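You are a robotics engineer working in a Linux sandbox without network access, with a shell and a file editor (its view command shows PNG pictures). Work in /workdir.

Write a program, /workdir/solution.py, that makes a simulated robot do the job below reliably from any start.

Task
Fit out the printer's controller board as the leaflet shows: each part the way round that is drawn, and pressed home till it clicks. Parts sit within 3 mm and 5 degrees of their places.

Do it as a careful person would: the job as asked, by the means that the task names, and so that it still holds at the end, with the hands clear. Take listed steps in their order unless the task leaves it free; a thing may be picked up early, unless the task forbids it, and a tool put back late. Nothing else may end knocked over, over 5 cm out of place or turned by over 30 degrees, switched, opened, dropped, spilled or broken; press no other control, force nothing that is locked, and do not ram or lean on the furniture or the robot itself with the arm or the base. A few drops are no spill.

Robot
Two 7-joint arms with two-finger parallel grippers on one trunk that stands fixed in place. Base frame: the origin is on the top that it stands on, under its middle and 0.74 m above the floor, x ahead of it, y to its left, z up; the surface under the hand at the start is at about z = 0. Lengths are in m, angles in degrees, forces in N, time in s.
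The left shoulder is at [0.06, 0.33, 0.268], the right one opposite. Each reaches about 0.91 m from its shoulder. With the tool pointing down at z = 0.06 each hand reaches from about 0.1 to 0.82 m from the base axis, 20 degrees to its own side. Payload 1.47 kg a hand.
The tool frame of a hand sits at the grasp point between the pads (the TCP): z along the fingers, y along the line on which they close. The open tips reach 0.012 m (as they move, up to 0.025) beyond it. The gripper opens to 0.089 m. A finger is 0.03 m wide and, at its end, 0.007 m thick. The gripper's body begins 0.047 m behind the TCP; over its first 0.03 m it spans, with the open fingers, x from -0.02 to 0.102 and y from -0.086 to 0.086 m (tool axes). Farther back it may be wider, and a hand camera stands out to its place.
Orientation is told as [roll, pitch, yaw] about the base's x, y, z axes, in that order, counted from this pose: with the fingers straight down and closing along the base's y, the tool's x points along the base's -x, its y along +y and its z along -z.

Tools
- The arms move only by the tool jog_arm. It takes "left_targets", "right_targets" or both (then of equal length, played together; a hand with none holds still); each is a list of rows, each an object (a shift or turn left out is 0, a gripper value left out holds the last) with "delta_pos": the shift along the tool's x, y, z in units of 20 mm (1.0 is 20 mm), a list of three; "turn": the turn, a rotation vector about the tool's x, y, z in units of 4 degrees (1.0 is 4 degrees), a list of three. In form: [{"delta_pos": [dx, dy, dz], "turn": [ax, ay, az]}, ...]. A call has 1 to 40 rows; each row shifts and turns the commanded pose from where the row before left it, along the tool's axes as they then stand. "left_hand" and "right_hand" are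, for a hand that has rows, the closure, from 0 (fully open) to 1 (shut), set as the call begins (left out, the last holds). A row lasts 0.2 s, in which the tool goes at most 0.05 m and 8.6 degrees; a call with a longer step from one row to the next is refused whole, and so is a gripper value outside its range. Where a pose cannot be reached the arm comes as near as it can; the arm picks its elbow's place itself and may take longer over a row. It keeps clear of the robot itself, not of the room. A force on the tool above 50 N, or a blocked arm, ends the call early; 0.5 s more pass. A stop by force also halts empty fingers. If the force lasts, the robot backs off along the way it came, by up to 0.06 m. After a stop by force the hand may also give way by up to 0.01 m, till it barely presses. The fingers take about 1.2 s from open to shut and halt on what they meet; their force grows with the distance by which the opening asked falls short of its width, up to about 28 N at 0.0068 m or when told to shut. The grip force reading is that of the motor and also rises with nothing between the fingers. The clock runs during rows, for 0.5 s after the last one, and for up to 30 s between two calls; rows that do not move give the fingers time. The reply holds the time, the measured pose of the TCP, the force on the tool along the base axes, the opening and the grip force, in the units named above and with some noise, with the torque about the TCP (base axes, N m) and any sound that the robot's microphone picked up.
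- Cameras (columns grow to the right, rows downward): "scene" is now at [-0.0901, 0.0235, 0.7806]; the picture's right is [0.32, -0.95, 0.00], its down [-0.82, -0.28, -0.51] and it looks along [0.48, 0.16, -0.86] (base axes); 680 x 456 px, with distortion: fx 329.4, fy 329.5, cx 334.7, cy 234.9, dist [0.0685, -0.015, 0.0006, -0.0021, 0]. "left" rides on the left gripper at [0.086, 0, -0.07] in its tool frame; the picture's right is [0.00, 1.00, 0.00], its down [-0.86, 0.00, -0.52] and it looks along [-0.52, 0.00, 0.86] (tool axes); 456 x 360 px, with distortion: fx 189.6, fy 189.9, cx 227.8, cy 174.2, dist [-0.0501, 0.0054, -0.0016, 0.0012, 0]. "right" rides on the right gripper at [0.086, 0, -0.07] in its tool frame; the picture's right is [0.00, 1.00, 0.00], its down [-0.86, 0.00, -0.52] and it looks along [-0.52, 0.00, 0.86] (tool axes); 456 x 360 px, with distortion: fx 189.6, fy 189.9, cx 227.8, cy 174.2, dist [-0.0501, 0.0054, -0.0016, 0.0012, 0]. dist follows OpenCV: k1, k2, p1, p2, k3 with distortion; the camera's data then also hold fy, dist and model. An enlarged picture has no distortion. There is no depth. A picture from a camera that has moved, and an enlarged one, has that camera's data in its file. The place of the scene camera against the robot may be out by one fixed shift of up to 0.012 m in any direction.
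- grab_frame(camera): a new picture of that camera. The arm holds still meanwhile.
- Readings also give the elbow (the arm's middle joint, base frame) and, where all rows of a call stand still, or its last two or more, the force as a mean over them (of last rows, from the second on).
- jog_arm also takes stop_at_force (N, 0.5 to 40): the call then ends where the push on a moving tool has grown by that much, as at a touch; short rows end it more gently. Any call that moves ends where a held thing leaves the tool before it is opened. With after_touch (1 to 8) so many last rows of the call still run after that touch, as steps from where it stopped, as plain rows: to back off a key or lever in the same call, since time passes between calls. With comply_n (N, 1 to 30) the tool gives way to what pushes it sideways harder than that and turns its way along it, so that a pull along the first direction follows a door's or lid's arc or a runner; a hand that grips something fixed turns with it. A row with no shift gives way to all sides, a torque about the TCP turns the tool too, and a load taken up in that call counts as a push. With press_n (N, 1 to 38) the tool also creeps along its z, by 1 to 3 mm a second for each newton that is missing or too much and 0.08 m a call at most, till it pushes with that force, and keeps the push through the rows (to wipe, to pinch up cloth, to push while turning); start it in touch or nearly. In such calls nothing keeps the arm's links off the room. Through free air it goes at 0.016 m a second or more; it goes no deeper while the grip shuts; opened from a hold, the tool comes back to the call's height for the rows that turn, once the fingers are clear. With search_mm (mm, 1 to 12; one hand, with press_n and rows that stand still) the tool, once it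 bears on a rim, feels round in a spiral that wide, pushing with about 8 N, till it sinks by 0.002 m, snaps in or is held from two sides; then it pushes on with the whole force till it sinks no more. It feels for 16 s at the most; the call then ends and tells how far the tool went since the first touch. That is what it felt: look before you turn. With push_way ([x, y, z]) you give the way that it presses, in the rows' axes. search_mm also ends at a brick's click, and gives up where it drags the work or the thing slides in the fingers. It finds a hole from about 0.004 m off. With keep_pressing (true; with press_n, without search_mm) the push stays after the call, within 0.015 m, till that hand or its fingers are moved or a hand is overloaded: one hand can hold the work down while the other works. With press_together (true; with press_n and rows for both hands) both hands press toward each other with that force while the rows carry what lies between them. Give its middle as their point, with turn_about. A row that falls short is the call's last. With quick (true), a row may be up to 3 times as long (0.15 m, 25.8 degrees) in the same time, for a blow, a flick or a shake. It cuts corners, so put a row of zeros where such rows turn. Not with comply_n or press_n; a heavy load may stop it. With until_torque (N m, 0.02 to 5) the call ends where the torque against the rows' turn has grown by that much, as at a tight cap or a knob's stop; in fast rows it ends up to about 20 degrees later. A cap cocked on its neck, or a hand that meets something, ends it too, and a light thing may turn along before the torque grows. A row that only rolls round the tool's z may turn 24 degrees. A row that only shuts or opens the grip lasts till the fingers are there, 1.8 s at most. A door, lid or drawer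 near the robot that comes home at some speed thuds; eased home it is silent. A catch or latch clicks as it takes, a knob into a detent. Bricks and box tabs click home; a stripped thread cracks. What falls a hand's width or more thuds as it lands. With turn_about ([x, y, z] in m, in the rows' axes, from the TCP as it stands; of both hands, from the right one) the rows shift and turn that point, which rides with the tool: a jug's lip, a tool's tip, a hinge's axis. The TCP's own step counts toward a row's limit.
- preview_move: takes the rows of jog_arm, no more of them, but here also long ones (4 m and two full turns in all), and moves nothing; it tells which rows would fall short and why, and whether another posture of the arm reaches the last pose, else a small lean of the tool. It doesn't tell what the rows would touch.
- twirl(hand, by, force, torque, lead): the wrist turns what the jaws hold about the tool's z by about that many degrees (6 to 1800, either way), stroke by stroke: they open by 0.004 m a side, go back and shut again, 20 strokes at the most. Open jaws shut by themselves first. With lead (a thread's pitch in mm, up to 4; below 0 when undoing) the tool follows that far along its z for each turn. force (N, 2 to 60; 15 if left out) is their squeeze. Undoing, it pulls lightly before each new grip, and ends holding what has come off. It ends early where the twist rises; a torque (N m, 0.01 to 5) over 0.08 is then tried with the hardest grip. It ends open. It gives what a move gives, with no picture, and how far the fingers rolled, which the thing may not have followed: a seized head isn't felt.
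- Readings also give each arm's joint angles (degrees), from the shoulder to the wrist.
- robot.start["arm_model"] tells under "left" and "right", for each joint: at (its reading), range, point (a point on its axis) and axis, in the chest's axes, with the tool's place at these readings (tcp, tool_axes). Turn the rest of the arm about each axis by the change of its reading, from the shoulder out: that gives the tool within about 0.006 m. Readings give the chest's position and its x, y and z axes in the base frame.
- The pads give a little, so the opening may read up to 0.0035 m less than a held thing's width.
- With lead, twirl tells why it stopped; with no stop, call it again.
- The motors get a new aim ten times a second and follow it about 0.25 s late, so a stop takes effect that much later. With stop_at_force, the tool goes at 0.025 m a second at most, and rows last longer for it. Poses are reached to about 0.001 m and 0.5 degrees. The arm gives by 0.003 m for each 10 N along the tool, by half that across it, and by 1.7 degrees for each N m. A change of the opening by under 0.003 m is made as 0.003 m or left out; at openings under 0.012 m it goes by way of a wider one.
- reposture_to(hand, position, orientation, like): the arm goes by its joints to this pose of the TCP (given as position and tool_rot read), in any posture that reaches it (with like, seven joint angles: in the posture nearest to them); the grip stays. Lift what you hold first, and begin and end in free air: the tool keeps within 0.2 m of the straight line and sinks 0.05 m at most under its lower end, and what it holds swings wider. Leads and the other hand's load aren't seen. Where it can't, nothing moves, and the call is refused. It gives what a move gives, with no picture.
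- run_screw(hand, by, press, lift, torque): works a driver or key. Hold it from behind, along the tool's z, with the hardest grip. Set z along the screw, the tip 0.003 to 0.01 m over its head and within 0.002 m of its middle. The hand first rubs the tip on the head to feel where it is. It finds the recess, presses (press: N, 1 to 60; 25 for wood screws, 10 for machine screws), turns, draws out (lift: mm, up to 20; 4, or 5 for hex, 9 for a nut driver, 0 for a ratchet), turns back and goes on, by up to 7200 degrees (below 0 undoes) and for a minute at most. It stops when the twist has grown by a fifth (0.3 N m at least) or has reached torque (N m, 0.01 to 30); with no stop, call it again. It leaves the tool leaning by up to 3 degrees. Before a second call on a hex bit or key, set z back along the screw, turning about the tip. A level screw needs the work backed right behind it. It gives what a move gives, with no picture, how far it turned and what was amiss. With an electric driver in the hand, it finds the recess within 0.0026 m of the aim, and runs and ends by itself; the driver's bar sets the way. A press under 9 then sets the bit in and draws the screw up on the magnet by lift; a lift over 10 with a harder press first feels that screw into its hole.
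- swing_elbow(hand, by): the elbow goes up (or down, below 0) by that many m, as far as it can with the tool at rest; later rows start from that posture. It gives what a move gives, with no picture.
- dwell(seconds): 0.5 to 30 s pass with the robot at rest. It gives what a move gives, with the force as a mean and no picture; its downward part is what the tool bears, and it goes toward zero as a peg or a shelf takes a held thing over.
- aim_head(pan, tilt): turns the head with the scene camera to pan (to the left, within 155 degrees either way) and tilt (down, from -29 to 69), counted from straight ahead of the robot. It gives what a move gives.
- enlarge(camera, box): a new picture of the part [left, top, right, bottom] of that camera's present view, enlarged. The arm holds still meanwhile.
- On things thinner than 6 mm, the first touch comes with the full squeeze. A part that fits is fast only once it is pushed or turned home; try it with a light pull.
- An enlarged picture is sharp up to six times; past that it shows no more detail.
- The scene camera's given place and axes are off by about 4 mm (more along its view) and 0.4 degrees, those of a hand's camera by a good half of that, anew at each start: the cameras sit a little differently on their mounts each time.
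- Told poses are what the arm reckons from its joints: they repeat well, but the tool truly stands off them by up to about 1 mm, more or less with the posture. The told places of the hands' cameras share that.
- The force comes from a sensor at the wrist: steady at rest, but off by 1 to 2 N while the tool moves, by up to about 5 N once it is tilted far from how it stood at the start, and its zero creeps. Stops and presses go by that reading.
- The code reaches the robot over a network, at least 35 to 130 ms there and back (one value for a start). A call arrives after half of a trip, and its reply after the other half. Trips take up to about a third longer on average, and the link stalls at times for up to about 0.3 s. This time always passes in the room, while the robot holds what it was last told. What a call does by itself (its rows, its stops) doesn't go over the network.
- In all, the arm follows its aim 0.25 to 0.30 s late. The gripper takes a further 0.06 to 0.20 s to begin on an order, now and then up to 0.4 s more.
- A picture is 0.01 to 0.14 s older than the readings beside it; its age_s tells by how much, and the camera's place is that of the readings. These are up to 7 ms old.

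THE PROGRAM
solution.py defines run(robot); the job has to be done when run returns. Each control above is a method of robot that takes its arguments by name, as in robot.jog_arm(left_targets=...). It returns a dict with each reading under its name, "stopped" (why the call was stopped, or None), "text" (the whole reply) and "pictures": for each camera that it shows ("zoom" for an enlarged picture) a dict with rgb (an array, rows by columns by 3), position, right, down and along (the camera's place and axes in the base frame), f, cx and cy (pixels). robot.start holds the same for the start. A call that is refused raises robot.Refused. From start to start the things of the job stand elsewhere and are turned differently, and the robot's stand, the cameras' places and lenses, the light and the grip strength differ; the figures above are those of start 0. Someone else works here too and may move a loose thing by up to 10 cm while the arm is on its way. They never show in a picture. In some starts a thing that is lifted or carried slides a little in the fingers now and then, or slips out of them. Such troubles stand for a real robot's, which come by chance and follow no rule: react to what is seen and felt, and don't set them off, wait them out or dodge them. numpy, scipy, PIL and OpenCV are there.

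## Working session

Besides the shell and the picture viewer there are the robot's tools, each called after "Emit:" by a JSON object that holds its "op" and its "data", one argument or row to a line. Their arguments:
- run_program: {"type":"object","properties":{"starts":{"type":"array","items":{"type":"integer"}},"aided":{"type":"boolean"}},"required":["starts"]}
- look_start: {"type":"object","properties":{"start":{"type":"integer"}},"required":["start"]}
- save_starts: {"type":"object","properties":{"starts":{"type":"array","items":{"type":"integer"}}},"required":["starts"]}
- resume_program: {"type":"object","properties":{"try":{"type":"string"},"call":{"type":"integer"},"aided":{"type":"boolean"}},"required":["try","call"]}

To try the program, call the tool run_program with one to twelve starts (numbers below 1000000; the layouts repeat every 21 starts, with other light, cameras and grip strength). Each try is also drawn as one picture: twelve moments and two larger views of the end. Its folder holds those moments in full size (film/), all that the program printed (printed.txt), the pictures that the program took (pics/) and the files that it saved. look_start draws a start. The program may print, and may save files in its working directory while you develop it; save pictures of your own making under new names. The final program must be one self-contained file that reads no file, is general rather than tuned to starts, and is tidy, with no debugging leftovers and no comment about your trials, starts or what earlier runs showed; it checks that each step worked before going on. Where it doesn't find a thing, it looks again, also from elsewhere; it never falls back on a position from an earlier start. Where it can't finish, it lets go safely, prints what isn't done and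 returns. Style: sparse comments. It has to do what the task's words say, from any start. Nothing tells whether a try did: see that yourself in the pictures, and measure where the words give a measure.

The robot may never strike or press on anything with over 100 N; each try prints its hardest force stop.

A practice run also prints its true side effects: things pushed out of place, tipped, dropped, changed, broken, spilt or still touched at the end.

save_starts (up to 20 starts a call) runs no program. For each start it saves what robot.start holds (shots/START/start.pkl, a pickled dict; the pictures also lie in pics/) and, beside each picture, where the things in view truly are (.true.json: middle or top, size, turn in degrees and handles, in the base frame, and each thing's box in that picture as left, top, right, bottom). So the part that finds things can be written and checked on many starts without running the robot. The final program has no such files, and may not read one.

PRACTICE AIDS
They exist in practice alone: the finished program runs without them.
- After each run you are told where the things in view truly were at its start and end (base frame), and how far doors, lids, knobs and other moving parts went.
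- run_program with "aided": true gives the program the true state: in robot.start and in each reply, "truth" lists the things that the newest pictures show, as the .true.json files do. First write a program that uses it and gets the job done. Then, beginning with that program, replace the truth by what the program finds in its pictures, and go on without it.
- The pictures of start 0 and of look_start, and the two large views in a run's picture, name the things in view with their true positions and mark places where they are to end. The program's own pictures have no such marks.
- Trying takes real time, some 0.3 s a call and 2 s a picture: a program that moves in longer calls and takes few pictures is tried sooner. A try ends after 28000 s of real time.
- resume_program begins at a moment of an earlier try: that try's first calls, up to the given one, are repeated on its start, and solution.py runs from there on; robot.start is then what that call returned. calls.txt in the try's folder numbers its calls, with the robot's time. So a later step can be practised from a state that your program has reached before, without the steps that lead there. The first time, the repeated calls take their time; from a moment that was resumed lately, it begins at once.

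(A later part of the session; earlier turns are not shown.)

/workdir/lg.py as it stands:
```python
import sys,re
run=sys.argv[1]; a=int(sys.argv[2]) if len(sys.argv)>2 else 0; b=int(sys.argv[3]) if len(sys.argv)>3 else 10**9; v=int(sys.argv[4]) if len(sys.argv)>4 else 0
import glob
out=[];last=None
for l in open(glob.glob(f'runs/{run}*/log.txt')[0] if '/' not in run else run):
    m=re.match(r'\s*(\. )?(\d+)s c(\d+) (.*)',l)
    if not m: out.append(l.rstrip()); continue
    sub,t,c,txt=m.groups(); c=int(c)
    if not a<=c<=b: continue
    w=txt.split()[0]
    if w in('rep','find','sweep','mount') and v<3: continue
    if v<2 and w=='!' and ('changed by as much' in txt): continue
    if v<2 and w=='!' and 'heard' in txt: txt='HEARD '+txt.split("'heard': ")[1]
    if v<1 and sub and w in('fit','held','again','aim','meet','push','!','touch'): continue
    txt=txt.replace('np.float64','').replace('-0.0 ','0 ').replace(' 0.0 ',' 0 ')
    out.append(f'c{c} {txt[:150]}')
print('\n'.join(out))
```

Emit:
{"op": "run_program", "data": {
  "starts": [0,1,2,4,7,9,10,11,12,13,15,18],
  "aided": true
}}

```text
start 0: the program ran to its end; ended at 1675 s after 1434 calls; force stops 0; side effects: none; picture: runs/025_start0/film.png
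truly, at the start (base frame, m): controller board middle [0.267, 0.364, 0.044], turned 119.0 degrees; pillar middle [0.205, 0.255, 0.018], turned 119.0 degrees; pillar middle [0.1, 0.194, 0.018], turned -23.0 degrees; yellow relay middle [0.115, 0.062, 0.008], turned 46.0 degrees; motor driver middle [0.423, 0.111, 0.008], turned -46.0 degrees; motor driver middle [0.668, 0.531, 0.008], turned 116.0 degrees; wide terminal middle [0.55, 0.245, 0.007], turned 76.0 degrees; motor driver middle [0.51, 0.301, 0.008], turned -135.0 degrees; motor driver middle [0.272, 0.165, 0.008], turned 120.0 degrees; blue fuse middle [0.066, 0.138, 0.002], turned -71.0 degrees; blue fuse middle [0.335, 0.175, 0.002], turned -95.0 degrees; radio module middle [0.209, 0.097, 0.008], turned 172.0 degrees; motor driver middle [0.621, 0.572, 0.008], turned 163.0 degrees; narrow terminal middle [0.186, 0.138, 0.007], turned -130.0 degrees; narrow terminal middle [0.35, -0.053, 0.007], turned 72.0 degrees; memory card middle [0.235, -0.023, 0.02], turned -146.0 degrees
truly, at the end (base frame, m): controller board middle [0.267, 0.364, 0.044], turned 119.0 degrees; pillar middle [0.193, 0.423, 0.06], turned 63.0 degrees; pillar middle [0.278, 0.269, 0.06], turned 40.0 degrees; yellow relay middle [0.263, 0.456, 0.059], turned -61.0 degrees; motor driver middle [0.423, 0.111, 0.008], turned -46.0 degrees; motor driver middle [0.668, 0.531, 0.008], turned 116.0 degrees; wide terminal middle [0.55, 0.245, 0.007], turned 76.0 degrees; motor driver middle [0.51, 0.301, 0.008], turned -135.0 degrees; motor driver middle [0.272, 0.165, 0.008], turned 120.0 degrees; blue fuse middle [0.279, 0.428, 0.054], turned 119.0 degrees; blue fuse middle [0.291, 0.405, 0.053], turned -61.0 degrees; motor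 driver middle [0.621, 0.572, 0.008], turned 163.0 degrees; narrow terminal middle [0.186, 0.138, 0.007], turned -130.0 degrees; narrow terminal middle [0.35, -0.053, 0.007], turned 72.0 degrees; memory card middle [0.235, -0.023, 0.02], turned -146.0 degrees; fan bridge middle [0.273, 0.341, 0.061], turned 120.0 degrees

start 1: the program ran to its end; ended at 567 s after 383 calls; force stops 0; side effects: none; picture: runs/025_start1/film.png
truly, at the start (base frame, m): controller board middle [0.525, 0.075, 0.044], turned -84.0 degrees; pillar middle [0.29, 0.07, 0.018], turned -55.0 degrees; pillar middle [0.319, -0.168, 0.018], turned -101.0 degrees; yellow relay middle [0.215, 0.13, 0.008], turned -57.0 degrees; motor driver middle [0.539, -0.073, 0.008], turned -165.0 degrees; motor driver middle [0.819, 0.092, 0.008], turned 101.0 degrees; wide terminal middle [0.755, 0.035, 0.007], turned 94.0 degrees; motor driver middle [0.645, 0.098, 0.008], turned -139.0 degrees; motor driver middle [0.642, -0.117, 0.008], turned -71.0 degrees; blue fuse middle [0.451, 0.285, 0.002], turned -13.0 degrees; blue fuse middle [0.391, 0.002, 0.002], turned -87.0 degrees; radio module middle [0.403, 0.105, 0.008], turned -8.0 degrees; motor driver middle [0.722, -0.075, 0.008], turned -166.0 degrees; narrow terminal middle [0.329, 0.048, 0.007], turned -79.0 degrees; narrow terminal middle [0.2, -0.001, 0.007], turned 149.0 degrees; memory card middle [0.304, -0.029, 0.02], turned 180.0 degrees
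truly, at the end (base frame, m): controller board middle [0.524, 0.075, 0.044], turned -84.0 degrees; pillar middle [0.551, 0.166, 0.06], turned -36.0 degrees; pillar middle [0.569, -0.008, 0.06], turned -67.0 degrees; yellow relay middle [0.491, -0.011, 0.059], turned -84.0 degrees; motor driver middle [0.539, -0.073, 0.008], turned -165.0 degrees; motor driver middle [0.819, 0.092, 0.008], turned 101.0 degrees; wide terminal middle [0.755, 0.035, 0.007], turned 94.0 degrees; motor driver middle [0.645, 0.098, 0.008], turned -139.0 degrees; motor driver middle [0.642, -0.117, 0.008], turned -71.0 degrees; blue fuse middle [0.485, 0.046, 0.053], turned 96.0 degrees; blue fuse middle [0.488, 0.02, 0.054], turned -84.0 degrees; radio module middle [0.525, 0.012, 0.052], turned -84.0 degrees; motor driver middle [0.722, -0.075, 0.008], turned -166.0 degrees; narrow terminal middle [0.329, 0.048, 0.007], turned -79.0 degrees; narrow terminal middle [0.2, -0.001, 0.007], turned 149.0 degrees; memory card middle [0.304, -0.029, 0.02], turned 180.0 degrees

start 2: the program ran to its end; ended at 482 s after 319 calls; force stops 1, the hardest at 50 N; side effects: none; picture: runs/025_start2/film.png
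truly, at the start (base frame, m): controller board middle [0.565, 0.089, 0.044], turned 93.0 degrees; pillar middle [0.461, -0.129, 0.018], turned 48.0 degrees; pillar middle [0.675, 0.041, 0.018], turned -54.0 degrees; yellow relay middle [0.415, 0.085, 0.008], turned -89.0 degrees; motor driver middle [0.719, 0.114, 0.008], turned 41.0 degrees; motor driver middle [0.74, -0.069, 0.008], turned 54.0 degrees; wide terminal middle [0.693, -0.006, 0.007], turned -136.0 degrees; motor driver middle [0.53, -0.058, 0.008], turned -168.0 degrees; motor driver middle [0.682, -0.129, 0.008], turned 14.0 degrees; blue fuse middle [0.241, 0.172, 0.002], turned -6.0 degrees; blue fuse middle [0.609, -0.122, 0.002], turned 17.0 degrees; radio module middle [0.43, 0.031, 0.008], turned 127.0 degrees; motor driver middle [0.682, 0.223, 0.008], turned 159.0 degrees; narrow terminal middle [0.327, -0.1, 0.007], turned 24.0 degrees; narrow terminal middle [0.485, -0.07, 0.007], turned 21.0 degrees; memory card middle [0.265, -0.007, 0.02], turned 179.0 degrees
truly, at the end (base frame, m): controller board middle [0.565, 0.089, 0.044], turned 93.0 degrees; pillar middle [0.524, 0.175, 0.06], turned 111.0 degrees; pillar middle [0.534, -0.001, 0.06], turned -50.0 degrees; yellow relay middle [0.602, 0.173, 0.059], turned -87.0 degrees; motor driver middle [0.719, 0.114, 0.008], turned 41.0 degrees; motor driver middle [0.74, -0.069, 0.008], turned 54.0 degrees; wide terminal middle [0.693, -0.006, 0.007], turned -136.0 degrees; motor driver middle [0.53, -0.058, 0.008], turned -168.0 degrees; motor driver middle [0.682, -0.129, 0.008], turned 14.0 degrees; blue fuse middle [0.604, 0.141, 0.053], turned -88.0 degrees; blue fuse middle [0.605, 0.115, 0.053], turned -86.0 degrees; radio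 module middle [0.567, 0.151, 0.052], turned 93.0 degrees; motor driver middle [0.682, 0.223, 0.008], turned 159.0 degrees; narrow terminal middle [0.327, -0.1, 0.007], turned 24.0 degrees; narrow terminal middle [0.485, -0.07, 0.007], turned 21.0 degrees; memory card middle [0.265, -0.007, 0.02], turned 179.0 degrees

start 4: the program ran to its end; ended at 1336 s after 1449 calls; force stops 0; side effects: none; picture: runs/025_start4/film.png
truly, at the start (base frame, m): controller board middle [0.408, 0.215, 0.044], turned -25.0 degrees; pillar middle [0.275, 0.076, 0.018], turned -83.0 degrees; pillar middle [0.344, 0.385, 0.018], turned 166.0 degrees; yellow relay middle [0.314, -0.096, 0.008], turned -50.0 degrees; motor driver middle [0.544, 0.369, 0.008], turned 127.0 degrees; motor driver middle [0.447, 0.589, 0.008], turned -27.0 degrees; wide terminal middle [0.507, 0.408, 0.007], turned -145.0 degrees; motor driver middle [0.404, 0.028, 0.008], turned -74.0 degrees; motor driver middle [0.605, 0.432, 0.008], turned -43.0 degrees; blue fuse middle [0.227, 0.196, 0.002], turned -78.0 degrees; blue fuse middle [0.415, -0.058, 0.002], turned -8.0 degrees; radio module middle [0.293, 0.338, 0.008], turned -12.0 degrees; motor driver middle [0.504, 0.467, 0.008], turned -143.0 degrees; narrow terminal middle [0.142, 0.056, 0.007], turned 117.0 degrees; narrow terminal middle [0.242, 0.281, 0.007], turned -33.0 degrees; memory card middle [0.248, -0.048, 0.02], turned -135.0 degrees
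truly, at the end (base frame, m): controller board middle [0.408, 0.215, 0.044], turned -25.0 degrees; pillar middle [0.502, 0.211, 0.06], turned -73.0 degrees; pillar middle [0.343, 0.284, 0.06], turned 146.0 degrees; yellow relay middle [0.465, 0.143, 0.059], turned -24.0 degrees; motor driver middle [0.544, 0.369, 0.008], turned 127.0 degrees; motor driver middle [0.447, 0.589, 0.008], turned -27.0 degrees; wide terminal middle [0.507, 0.408, 0.007], turned -145.0 degrees; motor driver middle [0.404, 0.028, 0.008], turned -74.0 degrees; motor driver middle [0.605, 0.432, 0.008], turned -43.0 degrees; blue fuse middle [0.424, 0.163, 0.048], turned -25.0 degrees; blue fuse middle [0.412, 0.167, 0.054], turned 156.0 degrees; radio module middle [0.462, 0.184, 0.053], turned -24.0 degrees; motor driver middle [0.504, 0.467, 0.008], turned -143.0 degrees; narrow terminal middle [0.142, 0.056, 0.007], turned 117.0 degrees; narrow terminal middle [0.242, 0.281, 0.007], turned -33.0 degrees; memory card middle [0.248, -0.048, 0.02], turned -135.0 degrees

start 7: the program ran to its end; ended at 740 s after 519 calls; force stops 0; side effects: none; picture: runs/025_start7/film.png
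truly, at the start (base frame, m): controller board middle [0.365, 0.242, 0.044], turned -135.0 degrees; pillar middle [0.232, -0.096, 0.018], turned -163.0 degrees; pillar middle [0.298, 0.339, 0.018], turned 111.0 degrees; yellow relay middle [0.187, 0.263, 0.008], turned -35.0 degrees; motor driver middle [0.576, 0.37, 0.008], turned 21.0 degrees; motor driver middle [0.396, 0.116, 0.008], turned -173.0 degrees; wide terminal middle [0.49, 0.332, 0.007], turned 118.0 degrees; motor driver middle [0.445, 0.507, 0.008], turned -113.0 degrees; motor driver middle [0.368, 0.435, 0.008], turned -44.0 degrees; blue fuse middle [0.501, 0.239, 0.002], turned 139.0 degrees; blue fuse middle [0.182, 0.15, 0.002], turned -15.0 degrees; radio module middle [0.238, 0.146, 0.008], turned -72.0 degrees; motor driver middle [0.337, 0.398, 0.008], turned -130.0 degrees; narrow terminal middle [0.472, 0.164, 0.007], turned -138.0 degrees; narrow terminal middle [0.364, -0.026, 0.007], turned -105.0 degrees; memory card middle [0.229, -0.014, 0.02], turned -121.0 degrees
truly, at the end (base frame, m): controller board middle [0.365, 0.242, 0.044], turned -135.0 degrees; pillar middle [0.327, 0.155, 0.06], turned -143.0 degrees; pillar middle [0.452, 0.279, 0.06], turned 29.0 degrees; yellow relay middle [0.277, 0.214, 0.059], turned -135.0 degrees; motor driver middle [0.576, 0.37, 0.008], turned 21.0 degrees; motor driver middle [0.397, 0.116, 0.008], turned -173.0 degrees; wide terminal middle [0.49, 0.332, 0.007], turned 118.0 degrees; motor driver middle [0.445, 0.507, 0.008], turned -113.0 degrees; motor driver middle [0.368, 0.435, 0.008], turned -44.0 degrees; blue fuse middle [0.299, 0.237, 0.054], turned -136.0 degrees; blue fuse middle [0.318, 0.255, 0.054], turned 45.0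 degrees; radio module middle [0.316, 0.203, 0.052], turned -135.0 degrees; motor driver middle [0.337, 0.398, 0.008], turned -130.0 degrees; narrow terminal middle [0.472, 0.117, 0.007], turned 151.0 degrees; narrow terminal middle [0.364, -0.026, 0.007], turned -105.0 degrees; memory card middle [0.229, -0.014, 0.02], turned -121.0 degrees

start 9: the program ran to its end; ended at 569 s after 372 calls; force stops 1, the hardest at 50 N; side effects: none; picture: runs/025_start9/film.png
truly, at the start (base frame, m): controller board middle [0.171, -0.131, 0.044], turned 170.0 degrees; pillar middle [0.148, -0.43, 0.018], turned -33.0 degrees; pillar middle [0.369, -0.105, 0.018], turned 129.0 degrees; yellow relay middle [0.26, -0.315, 0.008], turned 59.0 degrees; motor driver middle [0.175, 0.195, 0.008], turned -142.0 degrees; motor driver middle [0.407, 0.003, 0.008], turned -63.0 degrees; wide terminal middle [0.238, 0.134, 0.007], turned -58.0 degrees; motor driver middle [0.226, 0.086, 0.008], turned 109.0 degrees; motor driver middle [0.229, -0.002, 0.008], turned 87.0 degrees; blue fuse middle [0.177, -0.279, 0.002], turned -8.0 degrees; blue fuse middle [0.344, -0.253, 0.002], turned 103.0 degrees; radio module middle [0.39, -0.329, 0.008], turned 13.0 degrees; motor driver middle [0.139, 0.075, 0.008], turned -34.0 degrees; narrow terminal middle [0.011, -0.231, 0.007], turned -9.0 degrees; narrow terminal middle [0.352, -0.163, 0.007], turned -174.0 degrees; memory card middle [0.322, -0.443, 0.02], turned -93.0 degrees
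truly, at the end (base frame, m): controller board middle [0.171, -0.131, 0.044], turned 170.0 degrees; pillar middle [0.078, -0.152, 0.06], turned -54.0 degrees; yellow relay middle [0.097, -0.077, 0.059], turned 170.0 degrees; motor driver middle [0.175, 0.195, 0.008], turned -142.0 degrees; motor driver middle [0.407, 0.003, 0.008], turned -63.0 degrees; wide terminal middle [0.238, 0.134, 0.007], turned -58.0 degrees; motor driver middle [0.226, 0.086, 0.008], turned 109.0 degrees; motor driver middle [0.229, -0.002, 0.008], turned 87.0 degrees; blue fuse middle [0.155, -0.086, 0.054], turned 172.0 degrees; blue fuse middle [0.129, -0.081, 0.054], turned 170.0 degrees; radio module middle [0.111, -0.115, 0.052], turned 170.0 degrees; motor driver middle [0.139, 0.075, 0.008], turned -34.0 degrees; narrow terminal middle [0.011, -0.231, 0.007], turned -9.0 degrees; narrow terminal middle [0.352, -0.163, 0.007], turned -174.0 degrees; memory card middle [0.322, -0.443, 0.02], turned -93.0 degrees; fan bridge middle [0.165, -0.167, 0.087], turned -10.0 degrees

start 10: the program ran to its end; ended at 517 s after 343 calls; force stops 0; side effects: none; picture: runs/025_start10/film.png
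truly, at the start (base frame, m): controller board middle [0.41, 0.296, 0.044], turned -139.0 degrees; pillar middle [0.258, 0.359, 0.018], turned 73.0 degrees; pillar middle [0.624, 0.363, 0.018], turned 17.0 degrees; yellow relay middle [0.397, 0.008, 0.008], turned 140.0 degrees; motor driver middle [0.245, 0.463, 0.008], turned -167.0 degrees; motor driver middle [0.529, 0.463, 0.008], turned -180.0 degrees; wide terminal middle [0.651, 0.281, 0.007], turned 106.0 degrees; motor driver middle [0.379, 0.115, 0.008], turned 161.0 degrees; motor driver middle [0.486, 0.184, 0.008], turned -106.0 degrees; blue fuse middle [0.452, -0.082, 0.002], turned 160.0 degrees; blue fuse middle [0.297, -0.067, 0.002], turned 131.0 degrees; radio module middle [0.273, 0.22, 0.008], turned -76.0 degrees; motor driver middle [0.555, 0.415, 0.008], turned -155.0 degrees; narrow terminal middle [0.335, 0.016, 0.007], turned -8.0 degrees; narrow terminal middle [0.438, 0.162, 0.007], turned 124.0 degrees; memory card middle [0.223, 0.041, 0.02], turned -144.0 degrees
truly, at the end (base frame, m): controller board middle [0.41, 0.296, 0.044], turned -139.0 degrees; pillar middle [0.367, 0.211, 0.06], turned 136.0 degrees; pillar middle [0.5, 0.327, 0.06], turned 33.0 degrees; yellow relay middle [0.32, 0.274, 0.059], turned 42.0 degrees; motor driver middle [0.245, 0.463, 0.008], turned -167.0 degrees; motor driver middle [0.529, 0.463, 0.008], turned -180.0 degrees; wide terminal middle [0.651, 0.281, 0.007], turned 106.0 degrees; motor driver middle [0.379, 0.115, 0.008], turned 161.0 degrees; motor driver middle [0.486, 0.184, 0.008], turned -106.0 degrees; blue fuse middle [0.364, 0.312, 0.053], turned -138.0 degrees; blue fuse middle [0.344, 0.295, 0.054], turned -139.0 degrees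; radio module middle [0.359, 0.26, 0.052], turned -139.0 degrees; motor driver middle [0.555, 0.415, 0.008], turned -155.0 degrees; narrow terminal middle [0.335, 0.016, 0.007], turned -8.0 degrees; narrow terminal middle [0.438, 0.162, 0.007], turned 124.0 degrees; memory card middle [0.223, 0.041, 0.02], turned -144.0 degrees

start 11: the program ran to its end; ended at 497 s after 324 calls; force stops 0; side effects: none; picture: runs/025_start11/film.png
truly, at the start (base frame, m): controller board middle [0.362, 0.458, 0.044], turned 135.0 degrees; pillar middle [0.18, 0.132, 0.018], turned 167.0 degrees; pillar middle [0.329, 0.264, 0.018], turned -101.0 degrees; yellow relay middle [0.108, 0.197, 0.008], turned -177.0 degrees; motor driver middle [0.445, 0.525, 0.008], turned -85.0 degrees; motor driver middle [0.482, 0.372, 0.008], turned -17.0 degrees; wide terminal middle [0.604, 0.41, 0.007], turned 180.0 degrees; motor driver middle [0.545, 0.292, 0.008], turned 55.0 degrees; motor driver middle [0.316, 0.22, 0.008], turned -6.0 degrees; blue fuse middle [0.265, 0.274, 0.002], turned 176.0 degrees; blue fuse middle [0.232, 0.338, 0.002], turned -125.0 degrees; radio module middle [0.246, 0.191, 0.008], turned 21.0 degrees; motor driver middle [0.533, 0.405, 0.008], turned 148.0 degrees; narrow terminal middle [0.423, 0.308, 0.007], turned 99.0 degrees; narrow terminal middle [0.212, -0.036, 0.007], turned 132.0 degrees; memory card middle [0.26, 0.078, 0.02], turned -131.0 degrees
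truly, at the end (base frame, m): controller board middle [0.362, 0.458, 0.044], turned 135.0 degrees; pillar middle [0.274, 0.494, 0.06], turned -60.0 degrees; pillar middle [0.399, 0.37, 0.06], turned -84.0 degrees; yellow relay middle [0.333, 0.545, 0.059], turned -45.0 degrees; motor driver middle [0.445, 0.525, 0.008], turned -85.0 degrees; motor driver middle [0.482, 0.372, 0.008], turned -17.0 degrees; wide terminal middle [0.604, 0.41, 0.007], turned 180.0 degrees; motor driver middle [0.545, 0.292, 0.008], turned 55.0 degrees; motor driver middle [0.316, 0.22, 0.008], turned -6.0 degrees; blue fuse middle [0.356, 0.523, 0.054], turned 135.0 degrees; blue fuse middle [0.374, 0.504, 0.054], turned -44.0 degrees; radio module middle [0.322, 0.505, 0.053], turned 135.0 degrees; motor driver middle [0.533, 0.405, 0.008], turned 148.0 degrees; narrow terminal middle [0.423, 0.308, 0.007], turned 99.0 degrees; narrow terminal middle [0.212, -0.036, 0.007], turned 132.0 degrees; memory card middle [0.26, 0.078, 0.02], turned -131.0 degrees

start 12: the program ran to its end; ended at 555 s after 369 calls; force stops 1, the hardest at 50 N; side effects: none; picture: runs/025_start12/film.png
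truly, at the start (base frame, m): controller board middle [0.464, 0.572, 0.044], turned 114.0 degrees; pillar middle [0.217, 0.028, 0.018], turned -94.0 degrees; pillar middle [0.389, 0.255, 0.018], turned 99.0 degrees; yellow relay middle [0.146, 0.128, 0.008], turned -40.0 degrees; motor driver middle [0.535, 0.204, 0.008], turned -13.0 degrees; motor driver middle [0.452, 0.325, 0.008], turned 129.0 degrees; wide terminal middle [0.624, 0.507, 0.007], turned -139.0 degrees; motor driver middle [0.478, 0.155, 0.008], turned 53.0 degrees; motor driver middle [0.32, 0.371, 0.008], turned -157.0 degrees; blue fuse middle [0.499, 0.31, 0.002], turned 110.0 degrees; blue fuse middle [0.238, -0.071, 0.002], turned 166.0 degrees; radio module middle [0.248, 0.33, 0.008], turned -17.0 degrees; motor driver middle [0.4, 0.349, 0.008], turned -10.0 degrees; narrow terminal middle [0.207, -0.046, 0.007], turned -133.0 degrees; narrow terminal middle [0.306, -0.056, 0.007], turned 141.0 degrees; memory card middle [0.315, 0.067, 0.02], turned -146.0 degrees
truly, at the end (base frame, m): controller board middle [0.464, 0.572, 0.044], turned 114.0 degrees; pillar middle [0.396, 0.638, 0.06], turned 18.0 degrees; pillar middle [0.467, 0.476, 0.06], turned 128.0 degrees; yellow relay middle [0.469, 0.664, 0.059], turned -66.0 degrees; motor driver middle [0.535, 0.204, 0.008], turned -13.0 degrees; motor driver middle [0.452, 0.325, 0.008], turned 129.0 degrees; wide terminal middle [0.624, 0.507, 0.007], turned -139.0 degrees; motor driver middle [0.478, 0.155, 0.008], turned 53.0 degrees; motor driver middle [0.32, 0.371, 0.008], turned -157.0 degrees; blue fuse middle [0.482, 0.634, 0.054], turned -67.0 degrees; blue fuse middle [0.492, 0.611, 0.053], turned 115.0 degrees;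 radio module middle [0.444, 0.631, 0.052], turned 114.0 degrees; motor driver middle [0.4, 0.349, 0.008], turned -10.0 degrees; narrow terminal middle [0.207, -0.046, 0.007], turned -133.0 degrees; narrow terminal middle [0.306, -0.056, 0.007], turned 141.0 degrees; memory card middle [0.315, 0.067, 0.02], turned -146.0 degrees

start 13: the program ran to its end; ended at 476 s after 319 calls; force stops 0; side effects: none; picture: runs/025_start13/film.png
truly, at the start (base frame, m): controller board middle [0.351, 0.411, 0.044], turned 2.0 degrees; pillar middle [0.235, 0.239, 0.018], turned -109.0 degrees; pillar middle [0.195, 0.026, 0.018], turned -43.0 degrees; yellow relay middle [0.387, 0.166, 0.008], turned 98.0 degrees; motor driver middle [0.488, 0.243, 0.008], turned -46.0 degrees; motor driver middle [0.529, 0.316, 0.008], turned -6.0 degrees; wide terminal middle [0.493, 0.512, 0.007], turned 138.0 degrees; motor driver middle [0.655, 0.563, 0.008], turned -89.0 degrees; motor driver middle [0.39, 0.238, 0.008], turned 39.0 degrees; blue fuse middle [0.157, 0.102, 0.002], turned 93.0 degrees; blue fuse middle [0.24, 0.301, 0.002], turned -38.0 degrees; radio module middle [0.328, 0.21, 0.008], turned 167.0 degrees; motor driver middle [0.612, 0.472, 0.008], turned -179.0 degrees; narrow terminal middle [0.277, 0.141, 0.007], turned -121.0 degrees; narrow terminal middle [0.545, 0.219, 0.007], turned 162.0 degrees; memory card middle [0.289, 0.022, 0.02], turned -127.0 degrees
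truly, at the end (base frame, m): controller board middle [0.351, 0.412, 0.044], turned 2.0 degrees; pillar middle [0.262, 0.445, 0.06], turned -166.0 degrees; yellow relay middle [0.435, 0.372, 0.06], turned -177.0 degrees; motor driver middle [0.488, 0.243, 0.008], turned -46.0 degrees; motor driver middle [0.529, 0.316, 0.008], turned -6.0 degrees; wide terminal middle [0.493, 0.512, 0.007], turned 138.0 degrees; motor driver middle [0.655, 0.563, 0.008], turned -89.0 degrees; motor driver middle [0.39, 0.238, 0.008], turned 39.0 degrees; blue fuse middle [0.377, 0.37, 0.054], turned 3.0 degrees; blue fuse middle [0.403, 0.371, 0.054], turned -178.0 degrees; radio module middle [0.413, 0.408, 0.052], turned 2.0 degrees; motor driver middle [0.612, 0.472, 0.008], turned -179.0 degrees; narrow terminal middle [0.277, 0.141, 0.007], turned -121.0 degrees; narrow terminal middle [0.545, 0.219, 0.007], turned 162.0 degrees; memory card middle [0.289, 0.022, 0.02], turned -127.0 degrees; fan bridge middle [0.35, 0.447, 0.087], turned 2.0 degrees

start 15: the program ran to its end; ended at 532 s after 366 calls; force stops 0; side effects: none; picture: runs/025_start15/film.png
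truly, at the start (base frame, m): controller board middle [0.403, 0.276, 0.044], turned -135.0 degrees; pillar middle [0.614, 0.258, 0.018], turned 158.0 degrees; pillar middle [0.471, 0.08, 0.018], turned 15.0 degrees; yellow relay middle [0.313, 0.149, 0.008], turned 30.0 degrees; motor driver middle [0.61, 0.536, 0.008], turned -138.0 degrees; motor driver middle [0.335, 0.374, 0.008], turned 47.0 degrees; wide terminal middle [0.375, 0.432, 0.007], turned 42.0 degrees; motor driver middle [0.549, 0.204, 0.008], turned -35.0 degrees; motor driver middle [0.475, 0.621, 0.008], turned -27.0 degrees; blue fuse middle [0.212, 0.167, 0.002], turned 167.0 degrees; blue fuse middle [0.365, 0.037, 0.002], turned 159.0 degrees; radio module middle [0.391, 0.093, 0.008], turned 8.0 degrees; motor driver middle [0.54, 0.44, 0.008], turned -24.0 degrees; narrow terminal middle [0.258, 0.284, 0.007], turned 61.0 degrees; narrow terminal middle [0.259, 0.01, 0.007], turned -106.0 degrees; memory card middle [0.187, 0.034, 0.02], turned -127.0 degrees
truly, at the end (base frame, m): controller board middle [0.403, 0.276, 0.044], turned -135.0 degrees; pillar middle [0.367, 0.188, 0.06], turned 145.0 degrees; pillar middle [0.49, 0.313, 0.06], turned 40.0 degrees; yellow relay middle [0.315, 0.247, 0.059], turned 46.0 degrees; motor driver middle [0.61, 0.536, 0.008], turned -138.0 degrees; motor driver middle [0.335, 0.374, 0.008], turned 47.0 degrees; wide terminal middle [0.375, 0.432, 0.007], turned 42.0 degrees; motor driver middle [0.549, 0.204, 0.008], turned -35.0 degrees; motor driver middle [0.475, 0.621, 0.008], turned -27.0 degrees; blue fuse middle [0.338, 0.27, 0.054], turned -135.0 degrees; blue fuse middle [0.356, 0.289, 0.054], turned -135.0 degrees; radio module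 middle [0.355, 0.236, 0.052], turned -135.0 degrees; motor driver middle [0.54, 0.44, 0.008], turned -24.0 degrees; narrow terminal middle [0.258, 0.284, 0.007], turned 61.0 degrees; narrow terminal middle [0.259, 0.01, 0.007], turned -106.0 degrees; memory card middle [0.187, 0.034, 0.02], turned -127.0 degrees

start 18: the program ran to its end; ended at 554 s after 353 calls; force stops 0; side effects: none; picture: runs/025_start18/film.png
truly, at the start (base frame, m): controller board middle [0.335, 0.347, 0.044], turned 126.0 degrees; pillar middle [0.186, 0.187, 0.018], turned -91.0 degrees; pillar middle [0.096, 0.189, 0.018], turned 69.0 degrees; yellow relay middle [0.415, 0.093, 0.008], turned -38.0 degrees; motor driver middle [0.363, 0.508, 0.008], turned -111.0 degrees; motor driver middle [0.731, 0.408, 0.008], turned 165.0 degrees; wide terminal middle [0.509, 0.386, 0.007], turned -69.0 degrees; motor driver middle [0.387, 0.178, 0.008], turned 123.0 degrees; motor driver middle [0.491, 0.48, 0.008], turned 163.0 degrees; blue fuse middle [0.275, -0.077, 0.002], turned 98.0 degrees; blue fuse middle [0.213, 0.08, 0.002], turned 10.0 degrees; radio module middle [0.445, 0.177, 0.008], turned -128.0 degrees; motor driver middle [0.178, 0.279, 0.008], turned 168.0 degrees; narrow terminal middle [0.265, -0.149, 0.007], turned 36.0 degrees; narrow terminal middle [0.059, -0.044, 0.007], turned 118.0 degrees; memory card middle [0.232, -0.016, 0.02], turned -135.0 degrees
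truly, at the end (base frame, m): controller board middle [0.335, 0.347, 0.044], turned 127.0 degrees; pillar middle [0.359, 0.255, 0.06], turned 54.0 degrees; yellow relay middle [0.32, 0.438, 0.059], turned 127.0 degrees; motor driver middle [0.363, 0.508, 0.008], turned -111.0 degrees; motor driver middle [0.731, 0.408, 0.008], turned 165.0 degrees; wide terminal middle [0.509, 0.386, 0.007], turned -69.0 degrees; motor driver middle [0.387, 0.178, 0.008], turned 123.0 degrees; motor driver middle [0.491, 0.48, 0.008], turned 163.0 degrees; blue fuse middle [0.339, 0.412, 0.054], turned -53.0 degrees; blue fuse middle [0.354, 0.392, 0.054], turned -53.0 degrees; radio module middle [0.303, 0.401, 0.052], turned 127.0 degrees; motor driver middle [0.178, 0.279, 0.008], turned 168.0 degrees; narrow terminal middle [0.265, -0.149, 0.007], turned 36.0 degrees; narrow terminal middle [0.059, -0.044, 0.007], turned 118.0 degrees; memory card middle [0.232, -0.016, 0.02], turned -135.0 degrees; fan bridge middle [0.306, 0.326, 0.087], turned 126.0 degrees
```

```bash
cd /workdir; for f in runs/025_*/log.txt; do echo "## $f $(grep -c FITTED $f) $(tail -1 $f)"; grep -h "TROUBLE\|GIVEUP\|CRASH\|withdrawing" $f | cut -d' ' -f2- | cut -c1-90 | awk '{k=$0; sub(/^c[0-9]+ /,"",k); if(k!=p){printf "%s; ", $0}; p=k} END{print ""}' | sed 's/TROUBLE //g' | cut -c1-900; done; grep -c "refused" runs/025_*/log.txt | cut -d: -f2 | xargs;  grep -c " trace" runs/025_*/log.txt | cut -d: -f2 | xargs
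```

```text
## runs/025_start0/log.txt 6 1675s c1422 END real 5155
c26 the radio has moved; c29 the radio is not where it was; c329 the fan bridge slipped out of the fingers; c448 no fan bridge is to be seen; c660 there is no clear way for the arm; c772 no fan bridge is to be seen; c1178 there is no clear way for the arm; c1313 no fan bridge is to be seen; c1417 GIVEUP no fan bridge is to be seen; 
## runs/025_start1/log.txt 7 567s c383 END real 2151
c293 the fan bridge has moved; c297 the fan bridge is not where it was; c334 stopped in row 6 (left hand): the held thing left the tool; the commanded pos; c335 while withdrawing the fan bridge slipped out of the fingers; 
## runs/025_start10/log.txt 7 517s c341 END real 2187
c210 the pillar slipped out of the fingers; 
## runs/025_start11/log.txt 7 497s c319 END real 1864

## runs/025_start12/log.txt 7 555s c363 END real 2039

## runs/025_start13/log.txt 7 476s c318 END real 1786
c71 the relay has moved; c74 the relay is not where it was; c136 the fuse has moved; 
## runs/025_start15/log.txt 7 532s c366 END real 1997
c32 there is no clear way for the arm; 
## runs/025_start18/log.txt 7 554s c351 END real 2063
c27 the radio has moved; c30 the radio is not where it was; c89 the relay slipped out of the fingers; 
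## runs/025_start2/log.txt 7 482s c319 END real 1992
c243 the pillar has moved; 
## runs/025_start4/log.txt 6 1336s c1441 END real 4199
c74 the relay slipped out of the fingers; c159 the fuse slipped out of the fingers; c263 the fuse is not where it was; c381 no fuse is to be seen; c1348 GIVEUP no fuse is to be seen; 
## runs/025_start7/log.txt 7 740s c515 END real 2821
c66 the radio does not go in; c171 the fuse slipped out of the fingers; c387 the pillar can not be taken up from here; c452 the fan bridge slipped out of the fingers; 
## runs/025_start9/log.txt 7 569s c360 END real 2159

12 0 2 5 6 1 0 2 0 8 4 12
2 0 0 0 0 0 0 0 0 2 0 0
```

```bash
cd /workdir && cat > st3.py <<'EOF'
import sys,glob,re,collections
rows=collections.defaultdict(list)
for f in sorted(glob.glob(f'runs/{sys.argv[1]}_*/log.txt')):
    s=f.split('start')[1].split('/')[0]; cur=None
    for l in open(f):
        m=re.match(r'\s*(\. )?(\d+)s c(\d+) (.*)',l)
        if not m: continue
        c,t=m.group(3),m.group(4)
        m=re.match(r'rim (.*) (left|right) (\S+)',t)
        if m: cur=[f'{s}:c{c} {m.group(2)[0]} rim{float(m.group(3)):.1f}']; rows[m.group(1)].append(cur); F=None; continue
        if cur is None: continue
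        m=re.match(r'(push|rock) (\d+) \[.*\] (\S+) (\d)',t)
        if m: F=m.group(1)[0]+m.group(2)+'*'*(m.group(4)!='0')
        m=re.match(r'lowered .* (\S+) of (\S+) .* (\d+)$',t)
        if m: cur.append(f'L{float(m.group(1)):.1f}'+('*' if m.group(3)!='0' else '')); F=None
        m=re.match(r'in \D+? (-?[\d.]+) ',t)
        if m: cur.append(f'{F or ""}>{float(m.group(1)):.1f}'); F=None
        m=re.match(r'proud \D+? (-?[\d.]+) (\w+)',t)
        if m: cur.append(f'P{float(m.group(1)):.1f}')
        m=re.match(r'pressed \D+? (-?[\d.]+) (\d)',t)
        if m: cur.append(f'{F}>{float(m.group(1)):.1f}'); F=None
        if t.startswith('FITTED'): cur.append((F or '')+' ok'); cur=None
        elif t.startswith('TROUBLE'): cur.append('!'+t.split()[-1]); cur=None
for k,v in rows.items():
    if len(sys.argv)>2 and not any(a in k for a in sys.argv[2:]): continue
    print('##',k); print('\n'.join(' '.join(r) for r in v))
EOF
python st3.py 025
```

```text
## radio
0:c53 l rim-0.7 L-1.1 r18>-4.7 P1.1 p23*>-0.9  ok
1:c37 l rim-0.1 L-1.2 r15>-3.6 P2.6 p23*>-0.7  ok
10:c37 r rim0.1 L-1.0 r18>-3.9 P2.6 p30*>-0.9  ok
11:c41 l rim-0.1 L-1.1 r18* ok
12:c45 l rim0.3 L-1.2 r18>-3.5 P3.5 p36*>-0.7  ok
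13:c40 l rim-0.6 L-1.2 r18>-3.5 P2.0 p36*>-1.3  ok
15:c109 l rim-0.5 L-0.7 r18>-3.2 P2.6 p30*>-1.1  ok
18:c54 l rim0.1 L-0.9 r21>-3.9 P2.9 p36*>-0.9  ok
2:c39 l rim0.8 L-1.6 r18>-4.5 P2.6 p30*>-0.7  ok
4:c39 r rim0.4 L-1.6 r15>-4.1 P2.2 p15*>0.7  ok
7:c37 r rim1.3 L-1.3 p24>-0.3 L0.2 >0.2 L0.2 >0.2 !in
7:c74 r rim1.1 L-2.4 r15>-3.7 P3.8 p36*>-0.2  ok
9:c38 r rim0.3 L-0.6 >-0.5 L-0.8 r21>-3.7 P3.0 p36*>-0.6  ok
## relay
0:c108 l rim0.2 L-1.3 r21>-3.2 P3.7 p36*>-0.3  ok
1:c88 l rim0.3 L-1.3 r18>-4.2 P2.9 p23*>-0.1  ok
10:c86 l rim-0.3 L-2.4 r18>-4.6 P3.2 p30*>-0.6  ok
11:c106 l rim-0.3 L-1.5 r21>-3.8 P3.3 p36*>-0.5  ok
12:c99 l rim-1.0 L-1.0 r18>-4.1 P1.9 p23*>-1.2  ok
13:c111 l rim0.3 L-2.1 r15>-3.7 P2.7 p23*>-0.1  ok
15:c161 r rim0.4 L-1.9 r15>-3.8 P3.5 p23*>-0.4  ok
18:c126 l rim0.3 L-1.4 p21>-3.3 P3.5 p36*>-0.2  ok
2:c93 l rim-1.2 L-1.6 r15>-3.5 P3.1 p30*>-1.1  ok
4:c109 l rim0.9 L-1.5 r18>-4.1 P2.9 p23*>-0.2  ok
7:c131 l rim-0.2 L-1.9 r21>-4.4 P3.0 p36*>-0.7  ok
9:c102 r rim0.9 L-1.7 r21>-3.8 P3.8 p36*>0.1  ok
## fuse
0:c164 l rim0.7 L-1.4 r18>-3.4 P3.7 p23*>-0.2  ok
0:c237 l rim1.3 L-1.0 p21>-3.4 P3.8 p23*>-0.2  ok
1:c140 r rim-0.6 L-1.6 r15>-3.5 P2.9 p23*>-1.2  ok
1:c206 l rim-0.5 L-1.6 r15>-3.3 P3.1 p23*>-0.6  ok
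10:c138 l rim1.1 L-2.1 r15>-3.6 P2.9 p23*>-0.8  ok
10:c187 l rim-0.4 L-3.2 p17* ok
11:c162 l rim-0.6 L-1.0 p18* ok
11:c211 l rim0.3 L-1.3 r15>-5.0 P1.6 p15*>0.4  ok
12:c176 l rim-1.0 L0.3 >0.3 L-1.4 r15>-4.8 P0.7 p15*>-1.5  ok
12:c252 l rim-0.1 L-1.3 r15>-3.5 P2.4 p23*>-1.2  ok
13:c165 l rim-0.1 L-2.3 p15>-3.3 P2.8 p23*>-0.7  ok
13:c214 l rim-0.8 L-3.0 p17* ok
15:c213 l rim0.5 L-2.5 p15>-4.0 P3.0 p23*>-0.4  ok
15:c266 l rim-1.3 L-1.8 p18* ok
18:c181 l rim0.2 L-1.1 r18>-3.7 P3.5 p23*>-0.1  ok
18:c233 l rim-0.6 L-1.3 p18>-4.0 P2.9 p23*>-0.5  ok
2:c145 l rim-1.1 L-1.5 p15>-4.8 P1.9 p15*>-0.6  ok
2:c194 l rim-0.6 L-1.3 p18>-3.7 P2.8 p23*>-0.9  ok
4:c242 r rim0.7 L-1.8 r15>-3.3 P3.8 p23*>-0.4  ok
7:c302 l rim-0.4 L-1.6 p18>-3.6 P3.0 p23*>-0.4  ok
7:c371 r rim0.8 L-1.3 r15* ok
9:c168 l rim0.4 L-2.6 r15>-3.8 P2.5 p23*>-0.9  ok
9:c220 l rim0.1 L-2.0 p15>-4.2 P2.2 p15*>-0.9  ok
## pillar
0:c276 l rim-1.3 L-46.2 >-46.4  ok
0:c305 l rim-0.0 L-45.9 >-46.0  ok
1:c243 l rim-0.3 L-46.0 >-46.0  ok
1:c270 l rim-0.6 L-44.4 >-43.2 L-44.9 >-45.4  ok
10:c234 l rim0.1 L-46.0 >-46.0  ok
10:c276 r rim0.5 L0.1 >0.1 L-0.1 >-0.0 L-45.7 >-45.8  ok
11:c244 l rim-1.6 L-45.7 >-44.9  ok
11:c271 l rim-1.3 L-46.2 >-46.2  ok
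12:c288 l rim0.1 L-46.2 >-46.2  ok
12:c314 l rim-0.5 L-46.0 >-45.9  ok
13:c245 l rim-0.4 L-46.1 >-46.1  ok
13:c270 l rim0.4 L-46.0 >-45.5  ok
15:c293 l rim-2.2 L-45.8 >-46.0  ok
15:c318 l rim0.1 L-46.2 >-46.1  ok
18:c275 l rim-1.2 L-46.0 >-44.2  ok
18:c302 l rim0.3 L-46.1 >-44.3  ok
2:c229 l rim-0.2 L-46.1 >-45.9  ok
2:c259 l rim-1.2 L-46.1 >-46.0  ok
4:c1368 l rim-0.2 L-46.2 >-46.1  ok
4:c1393 l rim0.0 L-45.9 >-45.9  ok
7:c406 l rim0.3 L-46.0 >-45.9  ok
7:c433 l rim-0.6 L-46.2 >-46.0  ok
9:c274 r rim0.5 L-46.4 >-46.3  ok
9:c305 r rim0.1 L-46.0 >-46.0  ok
## fan bridge
1:c360 l rim-0.1 L-8.5 p17>-8.4 P2.3 p30*>1.0  ok
10:c320 l rim0.2 L-8.6 p17>-8.5 P2.5 p36*>0.8  ok
11:c299 l rim0.5 L-8.6 p17>-8.4 P2.2 p23*>0.5  ok
12:c343 l rim-0.2 L-8.9 p17>-8.9 P1.4 p23*>0.3  ok
13:c297 l rim0.3 L-8.4 p17>-8.2 P2.2 p30*>0.8  ok
15:c345 l rim0.3 L-8.6 p17>-8.4 P2.4 p36*>0.9  ok
18:c328 l rim3.3 L-9.1 p17>-9.1 P2.5 p36*>0.8  ok
2:c302 l rim-0.7 L-8.4 p17>-8.4 P1.9 p23*>0.6  ok
4:c1420 l rim0.2 L-8.5 p17>-8.0 P2.2 p36*>0.9  ok
7:c494 l rim0.5 L-8.8 p17>-8.5 P2.5 p36*>0.8  ok
9:c338 l rim0.5 L-8.4 p17>-8.3 P2.5 p36*>1.0  ok
```

```bash
cd /workdir && python lg.py 025_start0 314 345 3 | grep -v "^c3[3-4].* \(sweep\|find\)" | cut -c1-150 | head -40; echo; python lg.py 025_start4 135 160 3 | cut -c1-150 | head -30
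```

```text
c315 FITTED pillar [('pillar', [0.193, 0.423, 0.06], 63.0, 0)] [192.0 422.8 59.6] -30.65
c315 == fan bridge 0 real 2019
c315 way fan bridge [718.2 304.4 8.9] left open 58.00 46.00 tilt 0.05
c316 rep l [-39.1 5.3 16.8 112.4 -84.0 4.4 19.0] off 3.89 [676.4 525.0 357.1]
c317 rep l [-2.3 43.2 6.9 71.1 -5.2 66.0 -48.5] off 0.39 [718.1 304.4 130.6]
c318 again fan bridge [0.99, 0.99] 0.97 [2.0 -4.0 0.8 0 0 0.5]
c320 fit fan bridge 0.90 [0.0 0.2 -0.6 0 -0.1 -0.1]
c322 shut left fan bridge 45.60 for 46.00 F [27.2] [0.1 0.2 0.9] [-0.1 -0.1 0.2 0 0 0.1]
c324 held fan bridge stayed 1.78 1.00 slid 1.79 [-0.1 -0.2 -0.1 0 -0.1 -0.0]
c324 fit fan bridge 0.90 [0.1 0.2 0 0.1 0.1 0.0]
c325 rep l [2.0 15.8 -12.2 104.6 40.5 34.0 -65.2] off 0.42 [708.1 392.3 255.9]
c325 refused l [2.2 15.6 -12.2 104.9 40.7 33.6 -65.2] [51.0 -8.4 -15.7 137.5 120.9 -21.3 -55.0]
c326 rep l [-2.4 -5.4 0.9 129.3 88.7 45.6 -91.1] off 3.77 [601.9 220.3 308.5]
c326 refused l [1.4 -5.5 -2.6 129.4 88.7 45.2 -91.1] [21.3 -19.2 -16.1 139.6 124.3 -7.3 -62.7]
c327 rep l [22.3 -15.9 -7.0 147.2 94.1 46.5 -75.6] off 1.06 [463.4 86.3 258.3]
c328 rep l [25.0 -13.9 -36.6 134.0 123.5 29.3 -60.1] off 0.89 [609.8 398.9 340.3]
c329 ! reposture_to stopped (left hand): the held thing left the tool; the commanded pose is now the measured one {}
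c329 TROUBLE the fan bridge slipped out of the fingers
c331 search fan bridge [334.0 363.1 0.0] 36
c332 rep l [35.3 -22.6 -16.9 103.7 103.1 7.9 -36.7] off 1.07 [582.1 238.5 702.9]
c333 rep l [27.6 -17.3 -8.4 71.9 51.6 79.0 -36.7] off 2.07 [365.8 55.8 786.5]
c334 rep l [20.0 -12.0 0 40.0 0 150.0 -36.7] off 3.80 [217.3 272.8 660.3]
c335 rep r [37.3 2.6 -0.6 106.0 7.4 63.1 39.2] off 5.63 [467.7 3.7 290.2]
c336 rep r [67.5 34.1 4.6 78.9 -5.4 42.2 -16.0] off 1.17 [299.8 355.5 227.3]
c343 search fan bridge [254.0 363.1 0.0] 10
c344 rep r [69.3 25.8 -0.5 93.1 4.3 36.2 36.0] off 1.87 [301.3 310.8 219.0]

c135 again fuse [1.44, 1.44] 1.00 [-0.6 -2.1 0.8 0.1 0 0.0]
c137 fit fuse 0.70 [0.0 0.2 0.7 0.1 0 0.1]
c139 ! jog_arm stopped in row 7 (right hand): the force on the tool changed by as much as was asked; the commanded pose now l {}
c139 touch [-0.4 -0.1 1.1 -0.2 -0.2 0.4] 0.71 -0.09 [0.1 -0.2 0.1]
c141 shut right fuse 18.50 for 18.50 F [28.1] [0.2 -0.3 -0.5] [-0.2 -0.2 0 -0.2 -0.2 -0.2]
c143 held fuse stayed 2.30 1.00 slid 2.35 [-1.1 0 1.3 0 -1.7 0.1]
c143 fit fuse 0.85 [0.0 -0.1 0 -0.3 -0.1 -0.0]
c144 rep r [26.2 -20.7 -5.2 154.2 31.1 50.0 -84.0] off 0.32 [331.6 -141.7 146.3]
c145 held fuse stayed 2.31 1.00 slid 2.31 [-0.2 0 -0.1 0 1.0 0.0]
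c145 fit fuse 0.86 [0 -0.2 0 0.7 0 -0.2]
c146 rep l [44.5 -16.0 -27.7 59.6 71.9 97.6 -18.7] off 3.45 [250.8 93.3 860.9]
c147 rep l [52.9 -1.2 -32.7 93.8 76.6 82.0 -23.6] off 6.98 [451.8 -52.9 565.9]
c148 rep l [61.2 13.5 -37.6 128.0 81.2 66.3 -28.6] off 3.29 [421.7 -32.2 165.8]
c149 rep l [75.9 -2.7 -44.4 145.2 89.4 54.4 -36.1] off 14.01 [344.2 -31.6 174.4]
c150 fit fuse 0.95 [0.1 0.1 0 -0.3 0 0.0]
c152 fit fuse 0.93 [-0.2 -0.6 0.1 -0.6 -0.9 -0.3]
c152 meet [0.3 0.9 -0.8 0 -0.8 -1.1]
c154 shut left fuse 5.60 for 5.30 F [27.1] [0.0 -0.9 -0.9] [0.5 0 0.0 0 -0.1 -0.4]
c157 held fuse stayed 1.40 1.00 slid 1.40 [-0.4 0 0.9 0.4 0.3 -0.4]
c157 fit fuse 0.97 [0.1 -0.2 -0.1 0.6 0.2 0.5]
c158 rep r [20.0 -12.0 0 40.0 0 150.0 -80.4] off 2.30 [217.3 -272.8 660.3]
c159 ! reposture_to stopped (left hand): the held thing left the tool; the commanded pose is now the measured one {}
c159 TROUBLE the fuse slipped out of the fingers
c160 search fuse [412.9 166.3 0.0] 36
```

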